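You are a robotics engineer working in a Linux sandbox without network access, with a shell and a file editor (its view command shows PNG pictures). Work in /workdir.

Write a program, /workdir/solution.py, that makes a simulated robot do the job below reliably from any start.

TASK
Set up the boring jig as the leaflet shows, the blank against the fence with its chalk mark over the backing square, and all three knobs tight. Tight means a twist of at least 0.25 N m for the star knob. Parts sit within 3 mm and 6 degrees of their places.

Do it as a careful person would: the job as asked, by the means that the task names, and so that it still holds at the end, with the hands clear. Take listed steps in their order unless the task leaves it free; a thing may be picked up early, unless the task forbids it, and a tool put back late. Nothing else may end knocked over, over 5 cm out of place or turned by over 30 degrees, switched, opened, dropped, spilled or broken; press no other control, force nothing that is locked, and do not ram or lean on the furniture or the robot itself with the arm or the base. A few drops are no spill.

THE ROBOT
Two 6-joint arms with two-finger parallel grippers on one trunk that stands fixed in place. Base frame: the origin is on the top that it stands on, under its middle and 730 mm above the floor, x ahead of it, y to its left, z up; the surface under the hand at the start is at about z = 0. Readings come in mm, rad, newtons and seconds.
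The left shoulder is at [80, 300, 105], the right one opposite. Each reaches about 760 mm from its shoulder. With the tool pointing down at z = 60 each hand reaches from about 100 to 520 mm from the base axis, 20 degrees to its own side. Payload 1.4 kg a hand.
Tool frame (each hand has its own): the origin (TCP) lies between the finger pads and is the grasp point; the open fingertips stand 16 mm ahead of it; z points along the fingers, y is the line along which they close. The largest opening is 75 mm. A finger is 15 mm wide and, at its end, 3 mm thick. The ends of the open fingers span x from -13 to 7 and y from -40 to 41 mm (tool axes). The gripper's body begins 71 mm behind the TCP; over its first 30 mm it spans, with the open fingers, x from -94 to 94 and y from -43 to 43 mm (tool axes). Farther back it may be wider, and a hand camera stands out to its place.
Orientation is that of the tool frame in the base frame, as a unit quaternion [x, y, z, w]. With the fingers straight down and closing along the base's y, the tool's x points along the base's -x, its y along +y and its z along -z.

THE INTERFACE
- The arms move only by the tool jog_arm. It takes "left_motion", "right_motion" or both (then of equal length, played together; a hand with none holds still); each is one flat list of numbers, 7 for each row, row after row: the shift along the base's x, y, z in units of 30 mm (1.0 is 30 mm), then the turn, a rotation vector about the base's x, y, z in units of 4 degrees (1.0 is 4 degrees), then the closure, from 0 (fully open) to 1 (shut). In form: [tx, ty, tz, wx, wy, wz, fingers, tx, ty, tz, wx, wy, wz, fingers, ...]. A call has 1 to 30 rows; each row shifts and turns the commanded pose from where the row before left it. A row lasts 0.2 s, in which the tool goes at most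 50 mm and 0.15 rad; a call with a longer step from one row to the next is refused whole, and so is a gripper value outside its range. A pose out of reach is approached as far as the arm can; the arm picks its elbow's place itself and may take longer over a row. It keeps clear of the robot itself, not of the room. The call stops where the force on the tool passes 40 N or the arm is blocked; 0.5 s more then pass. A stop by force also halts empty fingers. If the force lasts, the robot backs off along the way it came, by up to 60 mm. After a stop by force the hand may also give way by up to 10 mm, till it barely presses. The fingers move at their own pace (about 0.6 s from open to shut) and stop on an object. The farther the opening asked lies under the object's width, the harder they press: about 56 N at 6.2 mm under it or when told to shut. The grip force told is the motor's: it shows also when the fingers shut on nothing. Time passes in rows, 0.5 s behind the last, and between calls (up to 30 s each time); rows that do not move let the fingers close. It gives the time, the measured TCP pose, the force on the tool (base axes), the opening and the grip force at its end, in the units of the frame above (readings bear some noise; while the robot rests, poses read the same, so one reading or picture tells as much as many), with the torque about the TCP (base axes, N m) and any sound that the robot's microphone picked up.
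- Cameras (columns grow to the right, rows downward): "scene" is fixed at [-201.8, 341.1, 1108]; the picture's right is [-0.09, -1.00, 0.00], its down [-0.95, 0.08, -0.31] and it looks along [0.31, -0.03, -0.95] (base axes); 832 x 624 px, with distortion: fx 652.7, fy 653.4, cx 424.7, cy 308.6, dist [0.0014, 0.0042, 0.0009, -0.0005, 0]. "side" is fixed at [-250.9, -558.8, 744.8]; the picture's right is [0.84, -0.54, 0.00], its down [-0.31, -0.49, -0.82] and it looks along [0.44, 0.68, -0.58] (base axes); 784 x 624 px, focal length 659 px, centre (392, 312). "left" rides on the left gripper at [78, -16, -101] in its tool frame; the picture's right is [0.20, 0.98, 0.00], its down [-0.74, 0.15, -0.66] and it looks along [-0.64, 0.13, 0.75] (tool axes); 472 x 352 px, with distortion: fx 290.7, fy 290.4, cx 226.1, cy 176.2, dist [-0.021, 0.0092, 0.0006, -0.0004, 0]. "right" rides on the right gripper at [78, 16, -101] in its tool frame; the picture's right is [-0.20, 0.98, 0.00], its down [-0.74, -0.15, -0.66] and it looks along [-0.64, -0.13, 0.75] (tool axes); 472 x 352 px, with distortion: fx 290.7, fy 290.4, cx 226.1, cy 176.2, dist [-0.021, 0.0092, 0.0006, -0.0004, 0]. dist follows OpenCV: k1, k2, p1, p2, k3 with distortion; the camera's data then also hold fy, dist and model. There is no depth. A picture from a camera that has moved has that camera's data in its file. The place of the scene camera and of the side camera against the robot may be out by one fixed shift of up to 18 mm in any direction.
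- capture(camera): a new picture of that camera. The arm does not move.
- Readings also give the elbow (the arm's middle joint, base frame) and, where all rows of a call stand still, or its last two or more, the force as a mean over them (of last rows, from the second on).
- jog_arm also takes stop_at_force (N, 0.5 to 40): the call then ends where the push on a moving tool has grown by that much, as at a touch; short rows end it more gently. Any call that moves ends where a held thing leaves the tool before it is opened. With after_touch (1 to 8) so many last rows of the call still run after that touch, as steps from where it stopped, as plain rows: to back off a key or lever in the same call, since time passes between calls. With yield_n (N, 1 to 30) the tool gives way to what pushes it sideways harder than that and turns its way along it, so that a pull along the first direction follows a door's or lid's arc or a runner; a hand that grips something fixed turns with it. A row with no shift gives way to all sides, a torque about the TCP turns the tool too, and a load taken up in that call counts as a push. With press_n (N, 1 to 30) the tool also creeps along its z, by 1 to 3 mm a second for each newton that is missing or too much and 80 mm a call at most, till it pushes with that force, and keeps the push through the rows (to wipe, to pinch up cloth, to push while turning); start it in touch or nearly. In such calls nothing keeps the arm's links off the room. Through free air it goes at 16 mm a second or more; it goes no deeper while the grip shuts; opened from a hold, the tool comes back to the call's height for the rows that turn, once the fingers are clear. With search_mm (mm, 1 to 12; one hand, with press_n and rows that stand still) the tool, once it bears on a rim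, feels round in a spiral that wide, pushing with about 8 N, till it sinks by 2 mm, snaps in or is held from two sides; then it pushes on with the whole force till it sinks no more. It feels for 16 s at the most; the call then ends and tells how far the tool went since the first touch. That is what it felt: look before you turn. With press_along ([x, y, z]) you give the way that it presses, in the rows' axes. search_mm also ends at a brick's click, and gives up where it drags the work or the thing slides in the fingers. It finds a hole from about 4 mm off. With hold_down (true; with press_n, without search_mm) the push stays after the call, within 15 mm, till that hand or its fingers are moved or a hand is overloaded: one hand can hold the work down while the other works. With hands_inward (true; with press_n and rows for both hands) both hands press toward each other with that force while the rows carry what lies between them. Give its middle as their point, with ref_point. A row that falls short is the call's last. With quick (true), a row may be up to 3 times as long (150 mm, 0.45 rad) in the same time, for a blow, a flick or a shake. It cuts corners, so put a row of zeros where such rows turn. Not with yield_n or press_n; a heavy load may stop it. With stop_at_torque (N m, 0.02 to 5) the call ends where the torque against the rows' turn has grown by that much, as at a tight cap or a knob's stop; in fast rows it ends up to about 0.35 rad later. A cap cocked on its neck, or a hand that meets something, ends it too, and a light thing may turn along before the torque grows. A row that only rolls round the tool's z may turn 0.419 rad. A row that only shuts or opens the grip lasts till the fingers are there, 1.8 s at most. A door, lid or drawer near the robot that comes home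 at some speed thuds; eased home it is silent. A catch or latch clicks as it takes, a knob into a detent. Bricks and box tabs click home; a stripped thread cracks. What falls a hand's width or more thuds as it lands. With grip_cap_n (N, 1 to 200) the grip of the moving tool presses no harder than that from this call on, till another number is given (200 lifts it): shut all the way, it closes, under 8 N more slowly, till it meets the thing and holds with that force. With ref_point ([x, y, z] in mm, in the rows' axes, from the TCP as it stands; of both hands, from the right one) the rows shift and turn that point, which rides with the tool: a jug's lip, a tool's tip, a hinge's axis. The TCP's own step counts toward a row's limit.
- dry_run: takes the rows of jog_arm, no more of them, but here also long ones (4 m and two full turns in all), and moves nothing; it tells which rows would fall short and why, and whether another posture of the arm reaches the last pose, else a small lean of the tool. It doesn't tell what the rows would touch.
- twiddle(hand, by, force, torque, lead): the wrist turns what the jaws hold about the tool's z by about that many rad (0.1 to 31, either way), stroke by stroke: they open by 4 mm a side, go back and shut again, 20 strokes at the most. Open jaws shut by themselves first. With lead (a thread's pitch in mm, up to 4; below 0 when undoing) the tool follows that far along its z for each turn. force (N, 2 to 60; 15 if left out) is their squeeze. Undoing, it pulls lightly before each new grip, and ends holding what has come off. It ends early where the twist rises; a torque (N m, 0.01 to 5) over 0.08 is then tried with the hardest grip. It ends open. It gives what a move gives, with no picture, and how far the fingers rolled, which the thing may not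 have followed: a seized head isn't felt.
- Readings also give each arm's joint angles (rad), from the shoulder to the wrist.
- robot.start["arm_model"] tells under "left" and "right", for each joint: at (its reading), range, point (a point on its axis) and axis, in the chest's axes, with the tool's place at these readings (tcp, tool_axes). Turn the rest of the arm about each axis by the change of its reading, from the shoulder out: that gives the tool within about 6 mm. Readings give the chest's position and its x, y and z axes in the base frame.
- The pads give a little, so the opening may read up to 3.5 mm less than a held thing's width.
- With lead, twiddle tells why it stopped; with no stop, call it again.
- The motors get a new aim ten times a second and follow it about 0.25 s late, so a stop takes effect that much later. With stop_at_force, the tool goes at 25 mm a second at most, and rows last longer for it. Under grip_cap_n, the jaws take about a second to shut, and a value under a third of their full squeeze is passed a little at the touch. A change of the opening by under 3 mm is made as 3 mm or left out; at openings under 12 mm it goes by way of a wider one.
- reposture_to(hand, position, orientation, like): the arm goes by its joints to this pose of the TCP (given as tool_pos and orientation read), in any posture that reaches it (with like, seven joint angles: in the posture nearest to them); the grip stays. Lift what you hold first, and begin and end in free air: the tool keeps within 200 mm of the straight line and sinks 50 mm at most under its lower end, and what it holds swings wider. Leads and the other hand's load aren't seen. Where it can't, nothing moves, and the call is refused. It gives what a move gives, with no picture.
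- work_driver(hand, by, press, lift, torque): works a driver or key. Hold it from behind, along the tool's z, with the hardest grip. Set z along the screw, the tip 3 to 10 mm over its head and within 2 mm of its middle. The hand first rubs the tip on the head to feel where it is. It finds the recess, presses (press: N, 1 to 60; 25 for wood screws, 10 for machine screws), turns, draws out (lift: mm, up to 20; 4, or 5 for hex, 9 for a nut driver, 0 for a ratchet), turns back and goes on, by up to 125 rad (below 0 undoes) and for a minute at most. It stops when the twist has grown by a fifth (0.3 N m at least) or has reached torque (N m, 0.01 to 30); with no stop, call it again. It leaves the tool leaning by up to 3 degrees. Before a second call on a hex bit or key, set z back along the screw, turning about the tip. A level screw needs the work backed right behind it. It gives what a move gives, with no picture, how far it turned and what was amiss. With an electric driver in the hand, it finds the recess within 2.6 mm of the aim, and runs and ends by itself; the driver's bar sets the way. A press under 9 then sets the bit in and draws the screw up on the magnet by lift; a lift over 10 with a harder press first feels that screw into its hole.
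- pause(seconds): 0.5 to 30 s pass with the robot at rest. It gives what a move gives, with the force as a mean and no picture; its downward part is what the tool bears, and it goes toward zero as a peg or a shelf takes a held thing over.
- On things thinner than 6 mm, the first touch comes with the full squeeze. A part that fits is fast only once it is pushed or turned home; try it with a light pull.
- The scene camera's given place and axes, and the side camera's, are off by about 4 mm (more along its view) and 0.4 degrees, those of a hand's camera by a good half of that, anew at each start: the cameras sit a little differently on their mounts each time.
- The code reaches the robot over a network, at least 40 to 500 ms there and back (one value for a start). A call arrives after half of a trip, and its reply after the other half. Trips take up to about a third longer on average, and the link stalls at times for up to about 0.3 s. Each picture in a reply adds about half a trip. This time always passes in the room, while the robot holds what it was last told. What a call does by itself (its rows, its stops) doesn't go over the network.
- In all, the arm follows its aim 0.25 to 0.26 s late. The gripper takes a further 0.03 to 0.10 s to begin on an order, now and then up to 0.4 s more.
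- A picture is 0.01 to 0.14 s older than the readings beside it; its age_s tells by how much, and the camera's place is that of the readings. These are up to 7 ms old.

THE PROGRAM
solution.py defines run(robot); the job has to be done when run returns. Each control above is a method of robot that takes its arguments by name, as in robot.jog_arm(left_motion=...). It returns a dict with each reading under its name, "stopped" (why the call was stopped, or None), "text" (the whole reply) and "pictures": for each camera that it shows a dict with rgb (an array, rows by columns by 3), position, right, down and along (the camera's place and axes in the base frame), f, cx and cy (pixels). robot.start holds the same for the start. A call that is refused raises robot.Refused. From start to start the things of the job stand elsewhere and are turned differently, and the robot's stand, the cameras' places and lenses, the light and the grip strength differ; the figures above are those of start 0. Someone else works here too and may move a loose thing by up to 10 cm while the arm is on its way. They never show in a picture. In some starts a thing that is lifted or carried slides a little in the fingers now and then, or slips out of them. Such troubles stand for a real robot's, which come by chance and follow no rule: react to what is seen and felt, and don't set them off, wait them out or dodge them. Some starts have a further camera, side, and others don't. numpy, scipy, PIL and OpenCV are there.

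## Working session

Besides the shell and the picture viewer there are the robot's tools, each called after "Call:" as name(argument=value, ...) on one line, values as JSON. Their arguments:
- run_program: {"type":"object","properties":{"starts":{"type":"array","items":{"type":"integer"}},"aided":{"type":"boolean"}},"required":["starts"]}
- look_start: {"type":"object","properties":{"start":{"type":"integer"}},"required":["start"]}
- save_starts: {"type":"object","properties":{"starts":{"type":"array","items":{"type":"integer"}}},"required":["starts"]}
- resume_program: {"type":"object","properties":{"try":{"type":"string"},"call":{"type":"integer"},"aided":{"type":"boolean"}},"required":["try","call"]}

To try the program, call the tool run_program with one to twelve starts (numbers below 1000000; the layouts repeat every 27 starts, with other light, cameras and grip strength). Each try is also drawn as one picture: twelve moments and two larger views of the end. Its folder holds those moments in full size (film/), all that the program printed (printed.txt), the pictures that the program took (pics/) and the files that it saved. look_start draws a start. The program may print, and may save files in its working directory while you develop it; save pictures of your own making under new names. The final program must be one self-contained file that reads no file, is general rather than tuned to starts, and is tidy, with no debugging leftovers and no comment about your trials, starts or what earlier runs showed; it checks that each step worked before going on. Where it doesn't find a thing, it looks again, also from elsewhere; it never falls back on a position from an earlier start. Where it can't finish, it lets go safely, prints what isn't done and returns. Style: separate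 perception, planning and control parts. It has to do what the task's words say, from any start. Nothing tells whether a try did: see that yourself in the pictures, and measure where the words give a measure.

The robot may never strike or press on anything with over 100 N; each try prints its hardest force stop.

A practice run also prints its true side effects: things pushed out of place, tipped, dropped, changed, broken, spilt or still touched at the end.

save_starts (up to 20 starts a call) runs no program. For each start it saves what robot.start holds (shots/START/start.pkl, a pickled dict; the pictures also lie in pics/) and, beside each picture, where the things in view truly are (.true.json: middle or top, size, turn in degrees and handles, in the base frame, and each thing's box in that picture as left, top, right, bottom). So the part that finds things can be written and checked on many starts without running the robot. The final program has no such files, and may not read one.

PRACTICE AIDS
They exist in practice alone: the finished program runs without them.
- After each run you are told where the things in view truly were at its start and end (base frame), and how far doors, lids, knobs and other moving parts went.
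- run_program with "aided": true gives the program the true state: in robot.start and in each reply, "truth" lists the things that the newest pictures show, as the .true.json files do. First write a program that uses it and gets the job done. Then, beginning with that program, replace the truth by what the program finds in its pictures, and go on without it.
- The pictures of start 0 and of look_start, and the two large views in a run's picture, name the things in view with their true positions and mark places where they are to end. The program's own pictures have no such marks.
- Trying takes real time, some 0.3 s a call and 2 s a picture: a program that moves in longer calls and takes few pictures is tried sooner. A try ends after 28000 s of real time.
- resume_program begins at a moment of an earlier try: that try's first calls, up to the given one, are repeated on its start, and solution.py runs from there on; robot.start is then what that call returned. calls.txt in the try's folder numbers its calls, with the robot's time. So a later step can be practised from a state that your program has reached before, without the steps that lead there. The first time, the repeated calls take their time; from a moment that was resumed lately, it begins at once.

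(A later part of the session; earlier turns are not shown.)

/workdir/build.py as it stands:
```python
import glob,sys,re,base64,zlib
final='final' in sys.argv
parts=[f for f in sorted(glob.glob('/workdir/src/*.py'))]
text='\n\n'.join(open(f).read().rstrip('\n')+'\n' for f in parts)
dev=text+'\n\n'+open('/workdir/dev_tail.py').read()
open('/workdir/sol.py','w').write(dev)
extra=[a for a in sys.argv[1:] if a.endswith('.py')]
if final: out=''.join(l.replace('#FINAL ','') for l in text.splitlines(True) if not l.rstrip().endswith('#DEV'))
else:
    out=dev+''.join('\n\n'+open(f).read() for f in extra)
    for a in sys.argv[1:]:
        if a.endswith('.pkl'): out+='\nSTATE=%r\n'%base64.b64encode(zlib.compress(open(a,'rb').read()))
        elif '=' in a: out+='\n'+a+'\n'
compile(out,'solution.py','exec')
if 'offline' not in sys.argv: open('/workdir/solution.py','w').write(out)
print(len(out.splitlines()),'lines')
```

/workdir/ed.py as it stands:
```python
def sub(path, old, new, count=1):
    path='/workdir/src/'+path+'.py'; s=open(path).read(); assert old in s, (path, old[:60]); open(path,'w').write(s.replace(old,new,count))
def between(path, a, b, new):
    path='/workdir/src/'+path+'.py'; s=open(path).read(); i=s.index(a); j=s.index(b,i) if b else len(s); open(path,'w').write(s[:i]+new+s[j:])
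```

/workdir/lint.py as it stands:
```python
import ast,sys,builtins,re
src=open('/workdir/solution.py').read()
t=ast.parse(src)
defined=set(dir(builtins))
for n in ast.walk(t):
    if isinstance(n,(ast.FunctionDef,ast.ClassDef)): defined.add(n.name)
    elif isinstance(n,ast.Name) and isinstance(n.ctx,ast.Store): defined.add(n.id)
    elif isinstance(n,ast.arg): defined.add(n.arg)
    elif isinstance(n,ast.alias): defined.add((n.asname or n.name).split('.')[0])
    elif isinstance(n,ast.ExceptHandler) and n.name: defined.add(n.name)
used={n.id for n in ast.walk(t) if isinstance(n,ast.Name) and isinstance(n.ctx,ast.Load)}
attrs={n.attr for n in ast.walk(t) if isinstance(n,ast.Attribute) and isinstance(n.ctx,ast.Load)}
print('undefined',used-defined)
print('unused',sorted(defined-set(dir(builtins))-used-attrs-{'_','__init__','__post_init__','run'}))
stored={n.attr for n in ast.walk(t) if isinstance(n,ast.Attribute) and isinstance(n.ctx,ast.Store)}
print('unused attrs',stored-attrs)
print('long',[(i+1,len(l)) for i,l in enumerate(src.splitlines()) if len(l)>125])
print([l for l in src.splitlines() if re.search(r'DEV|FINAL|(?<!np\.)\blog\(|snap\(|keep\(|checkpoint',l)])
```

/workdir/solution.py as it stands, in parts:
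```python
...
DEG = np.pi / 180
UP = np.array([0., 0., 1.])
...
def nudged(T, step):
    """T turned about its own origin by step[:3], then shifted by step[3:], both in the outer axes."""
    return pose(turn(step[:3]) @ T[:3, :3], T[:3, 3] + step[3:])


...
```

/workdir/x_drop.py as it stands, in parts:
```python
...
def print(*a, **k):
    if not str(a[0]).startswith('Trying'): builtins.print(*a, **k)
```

```bash
cd /workdir; ls; python3 build.py final && python3 lint.py; wc solution.py
```

```text
build.py
cal1.pkl
cal1.py
cal2.pkl
cal2.py
cal3.py
cal4.py
col1.py
det_scene_0.pkl
det_scene_20.pkl
dev_tail.py
dim.pkl
e1.py
e2.py
e25.py
e3.py
e4.py
e5.py
e6.py
ed.py
fin1.py
fin2.py
final_034.py
fn.sh
gr1.py
kin.py
lint.py
m.py
mont.py
o1.txt
o2.txt
old
pics
pl_a.txt
pl_b.txt
pl_new.txt
pl_old.txt
pl_old_a.txt
pl_old_b.txt
runs
s.sh
shots
sol.py
solution.py
src
src_022
src_023
src_024
src_025
src_030
src_031
src_033
src_034
src_035
start0
sv_a.txt
sv_b.txt
t1.py
t_aw.py
t_b.py
t_bl.py
t_cal.py
t_cal2.py
t_cal3.py
t_cal4.py
t_cal5.py
t_cal6.py
t_ck.py
t_col.py
t_col2.py
t_dbg.py
t_det.py
t_det2.py
t_dim.py
t_dim2.py
t_drop.py
t_dry.py
t_dry2.py
t_e1.py
t_edge.py
t_fine.py
t_fs.py
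t_g.py
t_h.py
t_h2.py
t_h3.py
t_k1.py
t_leaf.py
t_nb.py
t_ng.py
t_ng2.py
t_ng3.py
t_o.py
t_p1.py
t_p2.py
t_p3.py
t_p4.py
t_p5.py
t_p6.py
t_p7.py
t_pin.py
t_plan.py
t_q.py
t_rng.py
t_rob.py
t_s.py
t_scene.py
t_sl.py
t_st.py
t_sv.py
t_tb.py
t_tq.py
t_tr.py
t_tri.py
t_trim.py
t_up.py
t_up2.py
t_v.py
t_w.py
t_w2.py
t_w3.py
t_z.py
t_z2.py
top.txt
v
vis.py
x1.py
x2.py
x3.py
x30.py
x31.py
x32.py
x33.py
x4.py
x5.py
x_drop.py
2827 lines
undefined set()
unused []
unused attrs set()
long [(878, 127)]
[]
  2827  17001 139168 solution.py
```

```bash
cd /workdir; sed -n 870,885p solution.py; diff final_034.py solution.py
```

```text
    flips = [T, T @ pose(rot_z(np.pi))] if kind.folds == 1 else [T]
    reach = 0.9 * kind.shape.radius
    return [flip @ pose(at=(shift, 0, 0)) for flip in flips for shift in np.arange(-reach, reach, 1.5)]


def crosswise(T):
    """Poses of a long thing slid across itself and turned a little, among which its colour may not decide."""
    across = unit(np.cross(UP, T[:3, 0]))
    return [nudged(T, np.r_[UP * yaw * DEG, across * shift]) for yaw in np.arange(-14, 15, 1.4) for shift in range(-50, 51, 2)]


# ======================================================================================
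# Perception: where the hand truly is
# ======================================================================================

FINGER_CORNERS = np.array([(5.8, 0.15, 16.45), (6.65, 2.65, 16.4), (6.85, 7.45, -11.25), (7, 23.75, -50.7),
368c368
<     rests: its usual resting poses on a flat top, as (rotation, height of its origin).
---
>     rests: its resting poses on a flat top, upright first, as (rotation, height of its origin).
377c377
<         self.rests = [(R, -(self.shape.corners @ R[2]).min()) for R in [np.eye(3)] + self.rests]
---
>         self.rests = [self.set_down(R) for R in [np.eye(3)] + self.rests]
381a382,384
>     def set_down(self, R):
>         """A rotation, and the height of the origin at which the thing then touches a flat top."""
>         return R, -(self.shape.corners @ R[2]).min()
382a386,387
> 
> ON_SIDE, ON_END, UPSIDE_DOWN = rot_x(90 * DEG), rot_y(90 * DEG), rot_x(180 * DEG)
386c391,392
< FENCE = Kind("fence", block(280, 40, 30, bore(4.5, 30, (-115, 0)) + bore(4.5, 30, (115, 0))), (.45, -.05, .03), 2)
---
> FENCE = Kind("fence", block(280, 40, 30, bore(4.5, 30, (-115, 0)) + bore(4.5, 30, (115, 0))), (.45, -.05, .03), 2,
>              [ON_SIDE])
388,391c394,396
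< KNOB = Kind("star knob", star_knob(), (-.07, .055, -1.12), 6, [rot_x(50 * DEG), rot_x(90 * DEG), rot_x(180 * DEG)])
< PIN = Kind("stop pin", Shape([(circle(10), -2, 18), (circle(5), -18, -2)]), (-.8, .1, -.4), 0,
<            [rot_x(90 * DEG), rot_x(180 * DEG)])
< HEEL = Kind("heel block", block(36, 24, 26), (.21, -.07, .25), 2, [rot_x(90 * DEG), rot_y(90 * DEG)])
---
> KNOB = Kind("star knob", star_knob(), (-.07, .055, -1.12), 6, [rot_x(50 * DEG), ON_SIDE, UPSIDE_DOWN])
> PIN = Kind("stop pin", Shape([(circle(10), -2, 18), (circle(5), -18, -2)]), (-.8, .1, -.4), 0, [ON_SIDE, UPSIDE_DOWN])
> HEEL = Kind("heel block", block(36, 24, 26), (.21, -.07, .25), 2, [ON_SIDE, ON_END])
393,394c398,399
<              (.27, .11, -.55), 1)
< BAR = Kind("clamp bar", block(94, 28, 14, bore(4.5, 14)), (.85, .8, -.68), 2)
---
>              (.27, .11, -.55), 1, [ON_SIDE])
> BAR = Kind("clamp bar", block(94, 28, 14, bore(4.5, 14)), (.85, .8, -.68), 2, [ON_SIDE])
398a404
> LONG_PARTS = (FENCE, BLANK, BAR)
412a419
>     astray: bool = False
424a432
>         self.upset = set()  # the kinds of which a thing has fallen or gone astray, and may lie in any way
759c767
<         u, v = np.round(at - low).astype(int).T
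---
>         u, v = np.clip(np.round(at - low).astype(int), 0, size - 1).T
850,853c858,861
< def slid_lengthwise(view, kind, T, expected, others=()):
<     """Slides a long thing along itself to where most of its edges show, which its long sides alone leave open."""
<     def evidence(option):
<         _, uv, normals = visible_edges(view, kind.shape, option, others, 1)
---
> def best_edged(view, kind, poses, expected, others=()):
>     """That one of some poses at which most of the kind's edges show."""
>     def evidence(T):
>         _, uv, normals = visible_edges(view, kind.shape, T, others, 1)
855c863,866
<         return (edge_trust(contrast) / (1 + (offsets / 1.2) ** 2) ** 2 - 0.35).sum() - 0.03 * distance(option, expected)
---
>         return (edge_trust(contrast) / (1 + (offsets / 1.2) ** 2) ** 2 - 0.35).sum() - 0.03 * distance(T, expected)
> 
>     return max(poses, key=evidence)
> 
856a868,869
> def lengthwise(kind, T):
>     """Poses of a long thing slid along itself, among which its long sides alone do not decide."""
859c872,878
<     return max((flip @ pose(at=(shift, 0, 0)) for flip in flips for shift in np.arange(-reach, reach, 1.5)), key=evidence)
---
>     return [flip @ pose(at=(shift, 0, 0)) for flip in flips for shift in np.arange(-reach, reach, 1.5)]
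> 
> 
> def crosswise(T):
>     """Poses of a long thing slid across itself and turned a little, among which its colour may not decide."""
>     across = unit(np.cross(UP, T[:3, 0]))
>     return [nudged(T, np.r_[UP * yaw * DEG, across * shift]) for yaw in np.arange(-14, 15, 1.4) for shift in range(-50, 51, 2)]
994c1013
< def detect(view, kind, centre, radius, count, others=(), floor=0., rest=0, yaws=None, prior=None):
---
> def detect(view, kind, centre, radius, count, others=(), floor=0., rest=None, yaws=None, prior=None):
997c1016
<     rest, prior = kind.rests[rest], resting(kind) if prior is None else prior
---
>     rest, prior = rest or kind.rests[0], resting(kind) if prior is None else prior
1073c1092
<                                         1, FACING_ROBOT, belief((.05, .05, 30), (30, 30, 1)))]
---
>                                         LEAFLET.rests[1], FACING_ROBOT, belief((.05, .05, 30), (30, 30, 1)))]
1084c1103
<         thing = same[0] if same else Thing(kind, sighting.T)
---
>         thing = same[0] if same else Thing(kind, sighting.T, astray=kind in self.world.upset)
1097c1116,1120
<     def search_on(self, view, kind, floor, at, radius, count, rest=0, prior=None, sought=None):
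---
>     def rests(self, kind):
>         """The rests in which a kind is to be looked for."""
>         return kind.rests[:1] if kind in LONG_PARTS and kind not in self.world.upset else kind.rests
> 
>     def search_on(self, view, kind, floor, at, radius, count, rest, prior=None, sought=None):
1123c1146
<             for rest, place in itertools.product(range(len(kind.rests) if thorough else 1), places):
---
>             for rest, place in itertools.product(self.rests(kind) if thorough else kind.rests[:1], places):
1240a1264,1271
>     def attitudes(self, kind):
>         """The ways in which a loose thing may lie, as (rest, prior); a long part that fell may lean on something."""
>         prior = belief((12, 12, 30), (30, 30, 2)) if kind is KNOB else resting(kind)
>         leans = [kind.set_down(rot_y(slope * DEG)) for slope in (8, 17, 28, 42, 60)]
>         return [(rest, prior) for rest in self.rests(kind)] + [
>             (lean, belief((10, 10, 30), (30, 30, 5))) for lean in leans
>             if kind in LONG_PARTS and kind in self.world.upset and lean[1] < 55]
> 
1242,1244c1273,1280
<         """The best sighting of a loose thing near where it is thought to be, in any of its rests, or None."""
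<         kind, at = thing.kind, thing.T[:3, 3]
<         floors = self.world.floors(at, radius)
---
>         """The best sighting of a loose thing near where it is thought to be, however it lies, or None."""
>         kind, at, fitted = thing.kind, thing.T[:3, 3], self.world.fitted()
> 
>         def rank(seen):
>             upright = kind in (*LONG_PARTS, HEEL) and seen.T[2, 2] > 0.999  # a block looks much the same on its side
>             return -seen.merit - 0.1 * (abs(seen.T[2, 3] - at[2]) < 4) - 0.1 * upright
> 
>         floors, attitudes = self.world.floors(at, radius), self.attitudes(kind)
1247d1282
<         prior = belief((12, 12, 30), (30, 30, 2)) if kind is KNOB else resting(kind)
1249,1251c1284,1285
<         fitted = self.world.fitted()
<         found = [confirm(view, kind, T, prior, fitted) for T in alike]
<         for rest in range(len(kind.rests)):
---
>         found, rivals = [], [confirm(view, kind, T, attitudes[0][1], fitted) for T in alike]
>         for rest, prior in attitudes:
1254,1256c1288,1297
<                 found += [seen for seen in sightings if set(self.world.known_at(kind, seen.T)) <= {thing}]
<             found.sort(key=lambda seen: -seen.merit - 0.1 * (abs(seen.T[2, 3] - at[2]) < 4)
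<                        - 0.1 * (kind is HEEL and abs(seen.T[2, 2]) > 0.9))  # it looks much the same on its side
---
>                 rivals += [seen for seen in sightings if set(self.world.known_at(kind, seen.T)) <= {thing}]
>             if rivals and kind in LONG_PARTS:
>                 best = min(rivals, key=rank)
>                 if kind is FENCE and kind in self.world.upset and best.support < 0.5:  # its wood is much like the base's
>                     T = best_edged(view.without(self.world.jig()), kind, crosswise(best.T), thing.T, fitted)
>                     best = min(best, confirm(view, kind, T, prior, fitted), key=rank)
>                 T = best_edged(view, kind, lengthwise(kind, best.T), thing.T, fitted)
>                 rivals = [confirm(view, kind, T, prior, fitted)]
>             found += [seen for seen in rivals if rest is kind.rests[0] or seen.T[2, 2] < 0.997]
>             found, rivals = sorted(found, key=rank), []
1259,1260d1299
<         if kind in (FENCE, BLANK, BAR):
<             found = [confirm(view, kind, slid_lengthwise(view, kind, found[0].T, thing.T, fitted), prior, fitted)]
1352a1392,1397
>     def admits(self, tool):
>         """Whether the tool stands upright enough for this step."""
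>         if self.touch:
>             return from_above(tool, 15 if self.kind is KNOB else 56)
>         return from_above(tool, skew=50 if self.kind in LONG_PARTS else 20.5)
> 
1426c1471
< def side_grasps(widths, height):
---
> def side_grasps(widths, height, pitches=range(60, 301, 15)):
1429c1474
<              for yaw, width in widths.items() for pitch in range(60, 301, 15)]
---
>              for yaw, width in widths.items() for pitch in pitches]
1432a1478,1483
> def flank_grasps(thickness, tip):
>     """Grasps of a long part that lies on one of its narrow sides, by its broad faces."""
>     grasps = make_grasps(all_round(thickness, 180), (tip,), (0, 12, -12, 24, -24), shifts=(0, -15, 15))
>     return [replace(grasp, T=pose(R) @ grasp.T) for R in (ON_SIDE, ON_SIDE.T) for grasp in grasps]
> 
> 
1448c1499,1500
<     FENCE: make_grasps(all_round(40, 180), (-8,), (0, 8, 16, 24, -12, 35, -24), liked=16, shifts=(8, 25, -15, 50, -40)),
---
>     FENCE: (make_grasps(all_round(40, 180), (-8,), (0, 8, 16, 24, -12, 35, -24), liked=16, shifts=(8, 25, -15, 50, -40))
>             + flank_grasps(30, 1)),
1450c1502,1503
<     KNOB: make_grasps(KNOB_WIDTHS, (0.5, 4)) + side_grasps(KNOB_WIDTHS, 5) + face_grasps(24),
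---
>     KNOB: (make_grasps(KNOB_WIDTHS, (0.5, 4)) + side_grasps(KNOB_WIDTHS, 5) + face_grasps(24)
>            + side_grasps(all_round(20), -11, range(120, 241, 15))),
1453,1454c1506,1507
<     BLANK: make_grasps(all_round(46, 180), (-4,), shifts=(0, -15, 15, -45, 45)),
<     BAR: make_grasps(all_round(28, 180), (-4,), shifts=(0, -15, 15, -35, 35)),
---
>     BLANK: make_grasps(all_round(46, 180), (-4,), shifts=(0, -15, 15, -45, 45)) + flank_grasps(22, 4),
>     BAR: make_grasps(all_round(28, 180), (-4,), shifts=(0, -15, 15, -35, 35)) + flank_grasps(14, 0),
1472c1525
<         return self.step.touch - self.stop[2, 3] + self.step.seat[2, 3]
---
>         return max(self.step.touch - self.stop[2, 3] + self.step.seat[2, 3], 0)
1483,1485c1536,1547
< def from_above(tool, steepest=56):
<     """Whether the tool leans by less than so many degrees and closes about level."""
<     return tool[2, 2] < -np.cos(steepest * DEG) and abs(tool[2, 1]) < 0.35
---
> def from_above(tool, steepest=56, skew=20.5):
>     """Whether the tool, and the line along which it closes, lean by less than so many degrees; also for many tools."""
>     return (tool[..., 2, 2] < -np.cos(steepest * DEG)) & (np.abs(tool[..., 2, 1]) < np.sin(skew * DEG))
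> 
> 
> def aslant(kind, seat):
>     """Offsets from a seat that tip a thing onto an edge, from where it rights itself when it is let go."""
>     ways = {KNOB: raised(circle(20 * DEG, sides=12), 0), HEEL: raised(circle(27 * DEG, sides=4), 0),
>             **dict.fromkeys(LONG_PARTS, np.outer((-42 * DEG, 42 * DEG), seat[:3, 0]))}.get(kind, ())
>     corners = kind.shape.corners @ seat[:3, :3].T
>     pivots = [corners[(corners @ turn(way)[2]).argmin()] for way in ways]
>     return [np.r_[way, pivot - turn(way) @ pivot] for way, pivot in zip(ways, pivots)]
1705,1706c1767
<         upright = from_above(goal, 15 if step.kind is KNOB and step.touch else 56)
<         stance = upright and self.stance(arm, goal, max(step.touch + LOOK_RISE, 20))
---
>         stance = step.admits(goal) and self.stance(arm, goal, max(step.touch + LOOK_RISE, 20))
1747c1808
<             for i in np.flatnonzero((goals[:, 2, 2] < -0.5) & (np.abs(goals[:, 2, 1]) < 0.4)):
---
>             for i in np.flatnonzero(steps[0].admits(goals)):
1797,1799c1858,1860
<                 onward[plan.step] = self.transfer(thing, [step])
<                 if not onward[plan.step] and plan.step.seat[2, 2] < 0.99:
<                     onward[plan.step] = self.transfer(thing, self.stopovers(thing))
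---
>                 choices = [[step]] + [self.stopovers(thing, *rest) for rest in thing.kind.rests
>                                       if rest[0][2, 2] > thing.T[2, 2] + 0.2]
>                 onward[plan.step] = next(filter(None, (self.transfer(thing, steps) for steps in choices)), None)
1829,1836c1890,1894
<         seats = [pose(rot_z(yaw * DEG) @ R, (*spot, height or kind.rests[0][1])) for spot in ((-85, -48), (103, -48))
<                  for yaw in yaws]
<         stops = [offset(z=5.5 if kind is WASHER else 0)]
<         if kind in (KNOB, HEEL) and upright and thing.T[2, 2] < 0.8:  # set down a little aslant, these right themselves
<             for way in raised(circle((20 if kind is KNOB else 27) * DEG, sides=12 if kind is KNOB else 4), 0):
<                 stops.append(np.r_[way, 0, 0, -(kind.shape.corners @ turn(way)[2]).min() - kind.rests[0][1]])
<         return [Step(kind, seat, 0, stops=stops) for seat in seats
<                 if all(solid.gap(apply(base.T @ seat, kind.points)).min() > 6 for solid in others)]
---
>         spots = ((0, 4),) if kind is FENCE else ((-85, -48), (103, -48))
>         seats = [pose(rot_z(yaw * DEG) @ R, (*spot, height or kind.rests[0][1])) for spot in spots for yaw in yaws]
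>         tipped = upright and thing.T[2, 2] < 0.8
>         return [Step(kind, seat, 0, stops=[offset(z=5.5 if kind is WASHER else 0)] + (aslant(kind, seat) if tipped else []))
>                 for seat in seats if all(solid.gap(apply(base.T @ seat, kind.points)).min() > 6 for solid in others)]
1896c1954
<             push = self.push(thing, shift, (0, 15, -15, 30)) if gain > 8 else None
---
>             push = self.push(thing, shift, (0, 15, -15, 30)) if gain > -30 else None
2095c2153
<             if np.linalg.norm(miss) < tolerance:
---
>             if not tolerance < np.linalg.norm(miss) < 8:  # more than that is not for friction, but for something in the way
2206a2265
>             self.world.upset.add(thing.kind)
2227a2287
>             self.world.upset.add(part.kind)
2270,2271c2330,2333
<         arm.settle(shifted(tool, UP * rise * 0.6), 1)
<         arm.creep(tool)
---
>         above = shifted(tool, UP * rise * 0.6)
>         arm.settle(above, 1)
>         if distance(arm.tool, above) < 8:
>             arm.creep(tool)
2287a2350
>         thing.astray = False
2292c2355
<         """Opens a little, rises clear and opens fully."""
---
>         """Opens a little, rises clear and opens fully; a finger that lies under the thing is first drawn out."""
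2293a2357,2359
>         if not from_above(arm.tool, 90, 30):
>             with contextlib.suppress(OutOfReach):
>                 arm.glide(arm.tool @ pose(at=(0, 0, -32)), 4)
2411c2477
<         thing.T = pose((self.world.base.T @ plan.step.seat)[:3, :3], thing.T[:3, 3])
---
>         thing.T = self.world.base.T @ plan.step.seat
2448a2515,2516
>             thing.astray = True
>             self.world.upset.add(thing.kind)
2680,2681c2748,2749
<         """The loose thing of a kind that promises the least trouble."""
<         if not self.world.loose(kind):
---
>         """The loose thing of a kind that promises the least trouble; one that has gone astray comes first."""
>         if not self.world.loose(kind) or kind in self.world.upset:
2685c2753
<         thing = max(self.world.loose(kind), key=lambda thing: thing.T[2, 2] + thing.merit / 10 - 0.4 * thing.attempts)
---
>         thing = max(self.world.loose(kind), key=lambda t: t.astray + t.T[2, 2] + t.merit / 10 - 0.4 * t.attempts)
2694a2763,2766
>             seat = self.world.base.T @ step.seat
>             if thing.astray and step.kind is WASHER and distance(thing.T, seat) < 3:  # it has fallen onto its stud
>                 thing.T, thing.seat, thing.astray = seat, step.seat, False
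>                 return self.planner.nearest_arm(thing)
```

```bash
cd /workdir; python3 - <<'E'
from ed import sub
sub('5_search', '''    return [nudged(T, np.r_[UP * yaw * DEG, across * shift]) for yaw in np.arange(-14, 15, 1.4) for shift in range(-50, 51, 2)]''',
'''    return [nudged(T, np.r_[UP * yaw * DEG, across * shift])
            for yaw in np.arange(-14, 15, 1.4) for shift in range(-50, 51, 2)]''')
E
python3 build.py final && python3 lint.py; grep -n "DEV\|import" solution.py; cp solution.py final_037.py; rm -rf src_037; cp -r src src_037; python3 -c "import solution; print('ok')"; grep -n "#" solution.py | grep -v "^[0-9]*:# ===" | head -120
```

```text
2828 lines
undefined set()
unused []
unused attrs set()
long []
[]
6:import contextlib
7:import copy
8:import itertools
9:from dataclasses import dataclass, field, replace
11:import cv2
12:import numpy as np
13:from scipy.optimize import least_squares
14:from scipy.spatial import ConvexHull
15:from scipy.spatial.transform import Rotation
ok
19:# Geometry
169:# Models: the robot
273:# About here the robot's own guard stops a hand that nears the foot of an arm.
279:# Models: the jig and its parts
406:# About the base's middle: the walls behind and to the left, and the next workplace with its own leaflet.
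432:        self.upset = set()  # the kinds of which a thing has fallen or gone astray, and may lie in any way
494:# Perception: pictures and shape fitting
662:            worth = 4 * weights * min(1, 60 / len(weights))  # neighbouring samples share their errors
670:# Perception: finding things
883:# Perception: where the hand truly is
994:# Perception: keeping the world up to date
1023:                      for by_colour in (1., 0.15)]  # a shadow can pass for a part of the thing by its colour
1037:        self.glimpses = []  # sightings that were too weak to count
1278:            upright = kind in (*LONG_PARTS, HEEL) and seen.T[2, 2] > 0.999  # a block looks much the same on its side
1292:                if kind is FENCE and kind in self.world.upset and best.support < 0.5:  # its wood is much like the base's
1304:            if distance(seen.T, thing.T) < 8 and seen.support > 0.47 and seen.contrast > 0.1:  # as wood on wood is
1362:# Planning
1401:LOOK_RISE = 13  # how far above its first touch a held part is looked at
1402:RELEASE = 6  # how much wider than a part the fingers open to let it go
1403:PUSH_GAP, PUSH_RISE = 5, 45  # how far behind a thing the fingers come down to push it, and from how high
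1404:KNOB_OPENING = 56  # at which the fingers can go round a knob
1495:PINCH = np.array([-1, 0, 10.])  # the point between the pads that a grasp brings to the thing's middle
1567:        self.shunned = []  # tool poses at which something went wrong
1589:        room = min(room, ball_gap(ends, spheres[:upper]) + 12)  # the balls are roomy
1609:    # ---- paths
1679:    # ---- viewpoints
1720:    # ---- grasps
1797:        near = [solid.moved(pose(at=-UP * (2 if kind is WASHER else 0))) for solid in self.obstacles()]  # tips may graze
1866:            if R[2, 2] > start[2, 2] - 0.2:  # it never ends less upright than it is
1897:    # ---- pushes
1918:            if all(stances) and (yaw - np.pi + 0.1) ** 2 > 0.5:  # the fingers' backs slope, so they would ride up
1962:# Control: one arm
2061:            else:  # the aim has stayed on the path, as far along it as the arm got
2154:            if not tolerance < np.linalg.norm(miss) < 8:  # more than that is not for friction, but for something in the way
2175:# Control: going and looking
2294:# Control: handling things
2297:# Where to try a part that does not go in at once, round by round:
2298:# shifted along and across the fingers' faces, and turned by so many mm at its ends.
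2303:PRESS = 7  # how far the soft arm aims beyond what it is to touch
2309:    # ---- taking
2364:    # ---- putting
2435:            elif self.above_touch(plan) > 3:  # it has slid down in the fingers
2495:        if kind is KNOB:  # under a twist, the fingers come to lie on two lobes each
2502:        if kind is PIN:  # pushed outward, the pins leave the blank the most room
2536:    # ---- pushing and screwing
2601:    TIGHT = 0.6  # N m as read; the wrist's own friction makes up about 0.15 of it
2656:# Control: the job
2663:             (-190, -340), (-190, 340), (0, 420))  # about the base
2669:        self.parts = {}  # by step, the part that was last brought to it
2765:            if thing.astray and step.kind is WASHER and distance(thing.T, seat) < 3:  # it has fallen onto its stud
2800:            except (Trouble, ValueError, cv2.error) as trouble:  # the last two come of fits to an unfit picture
```

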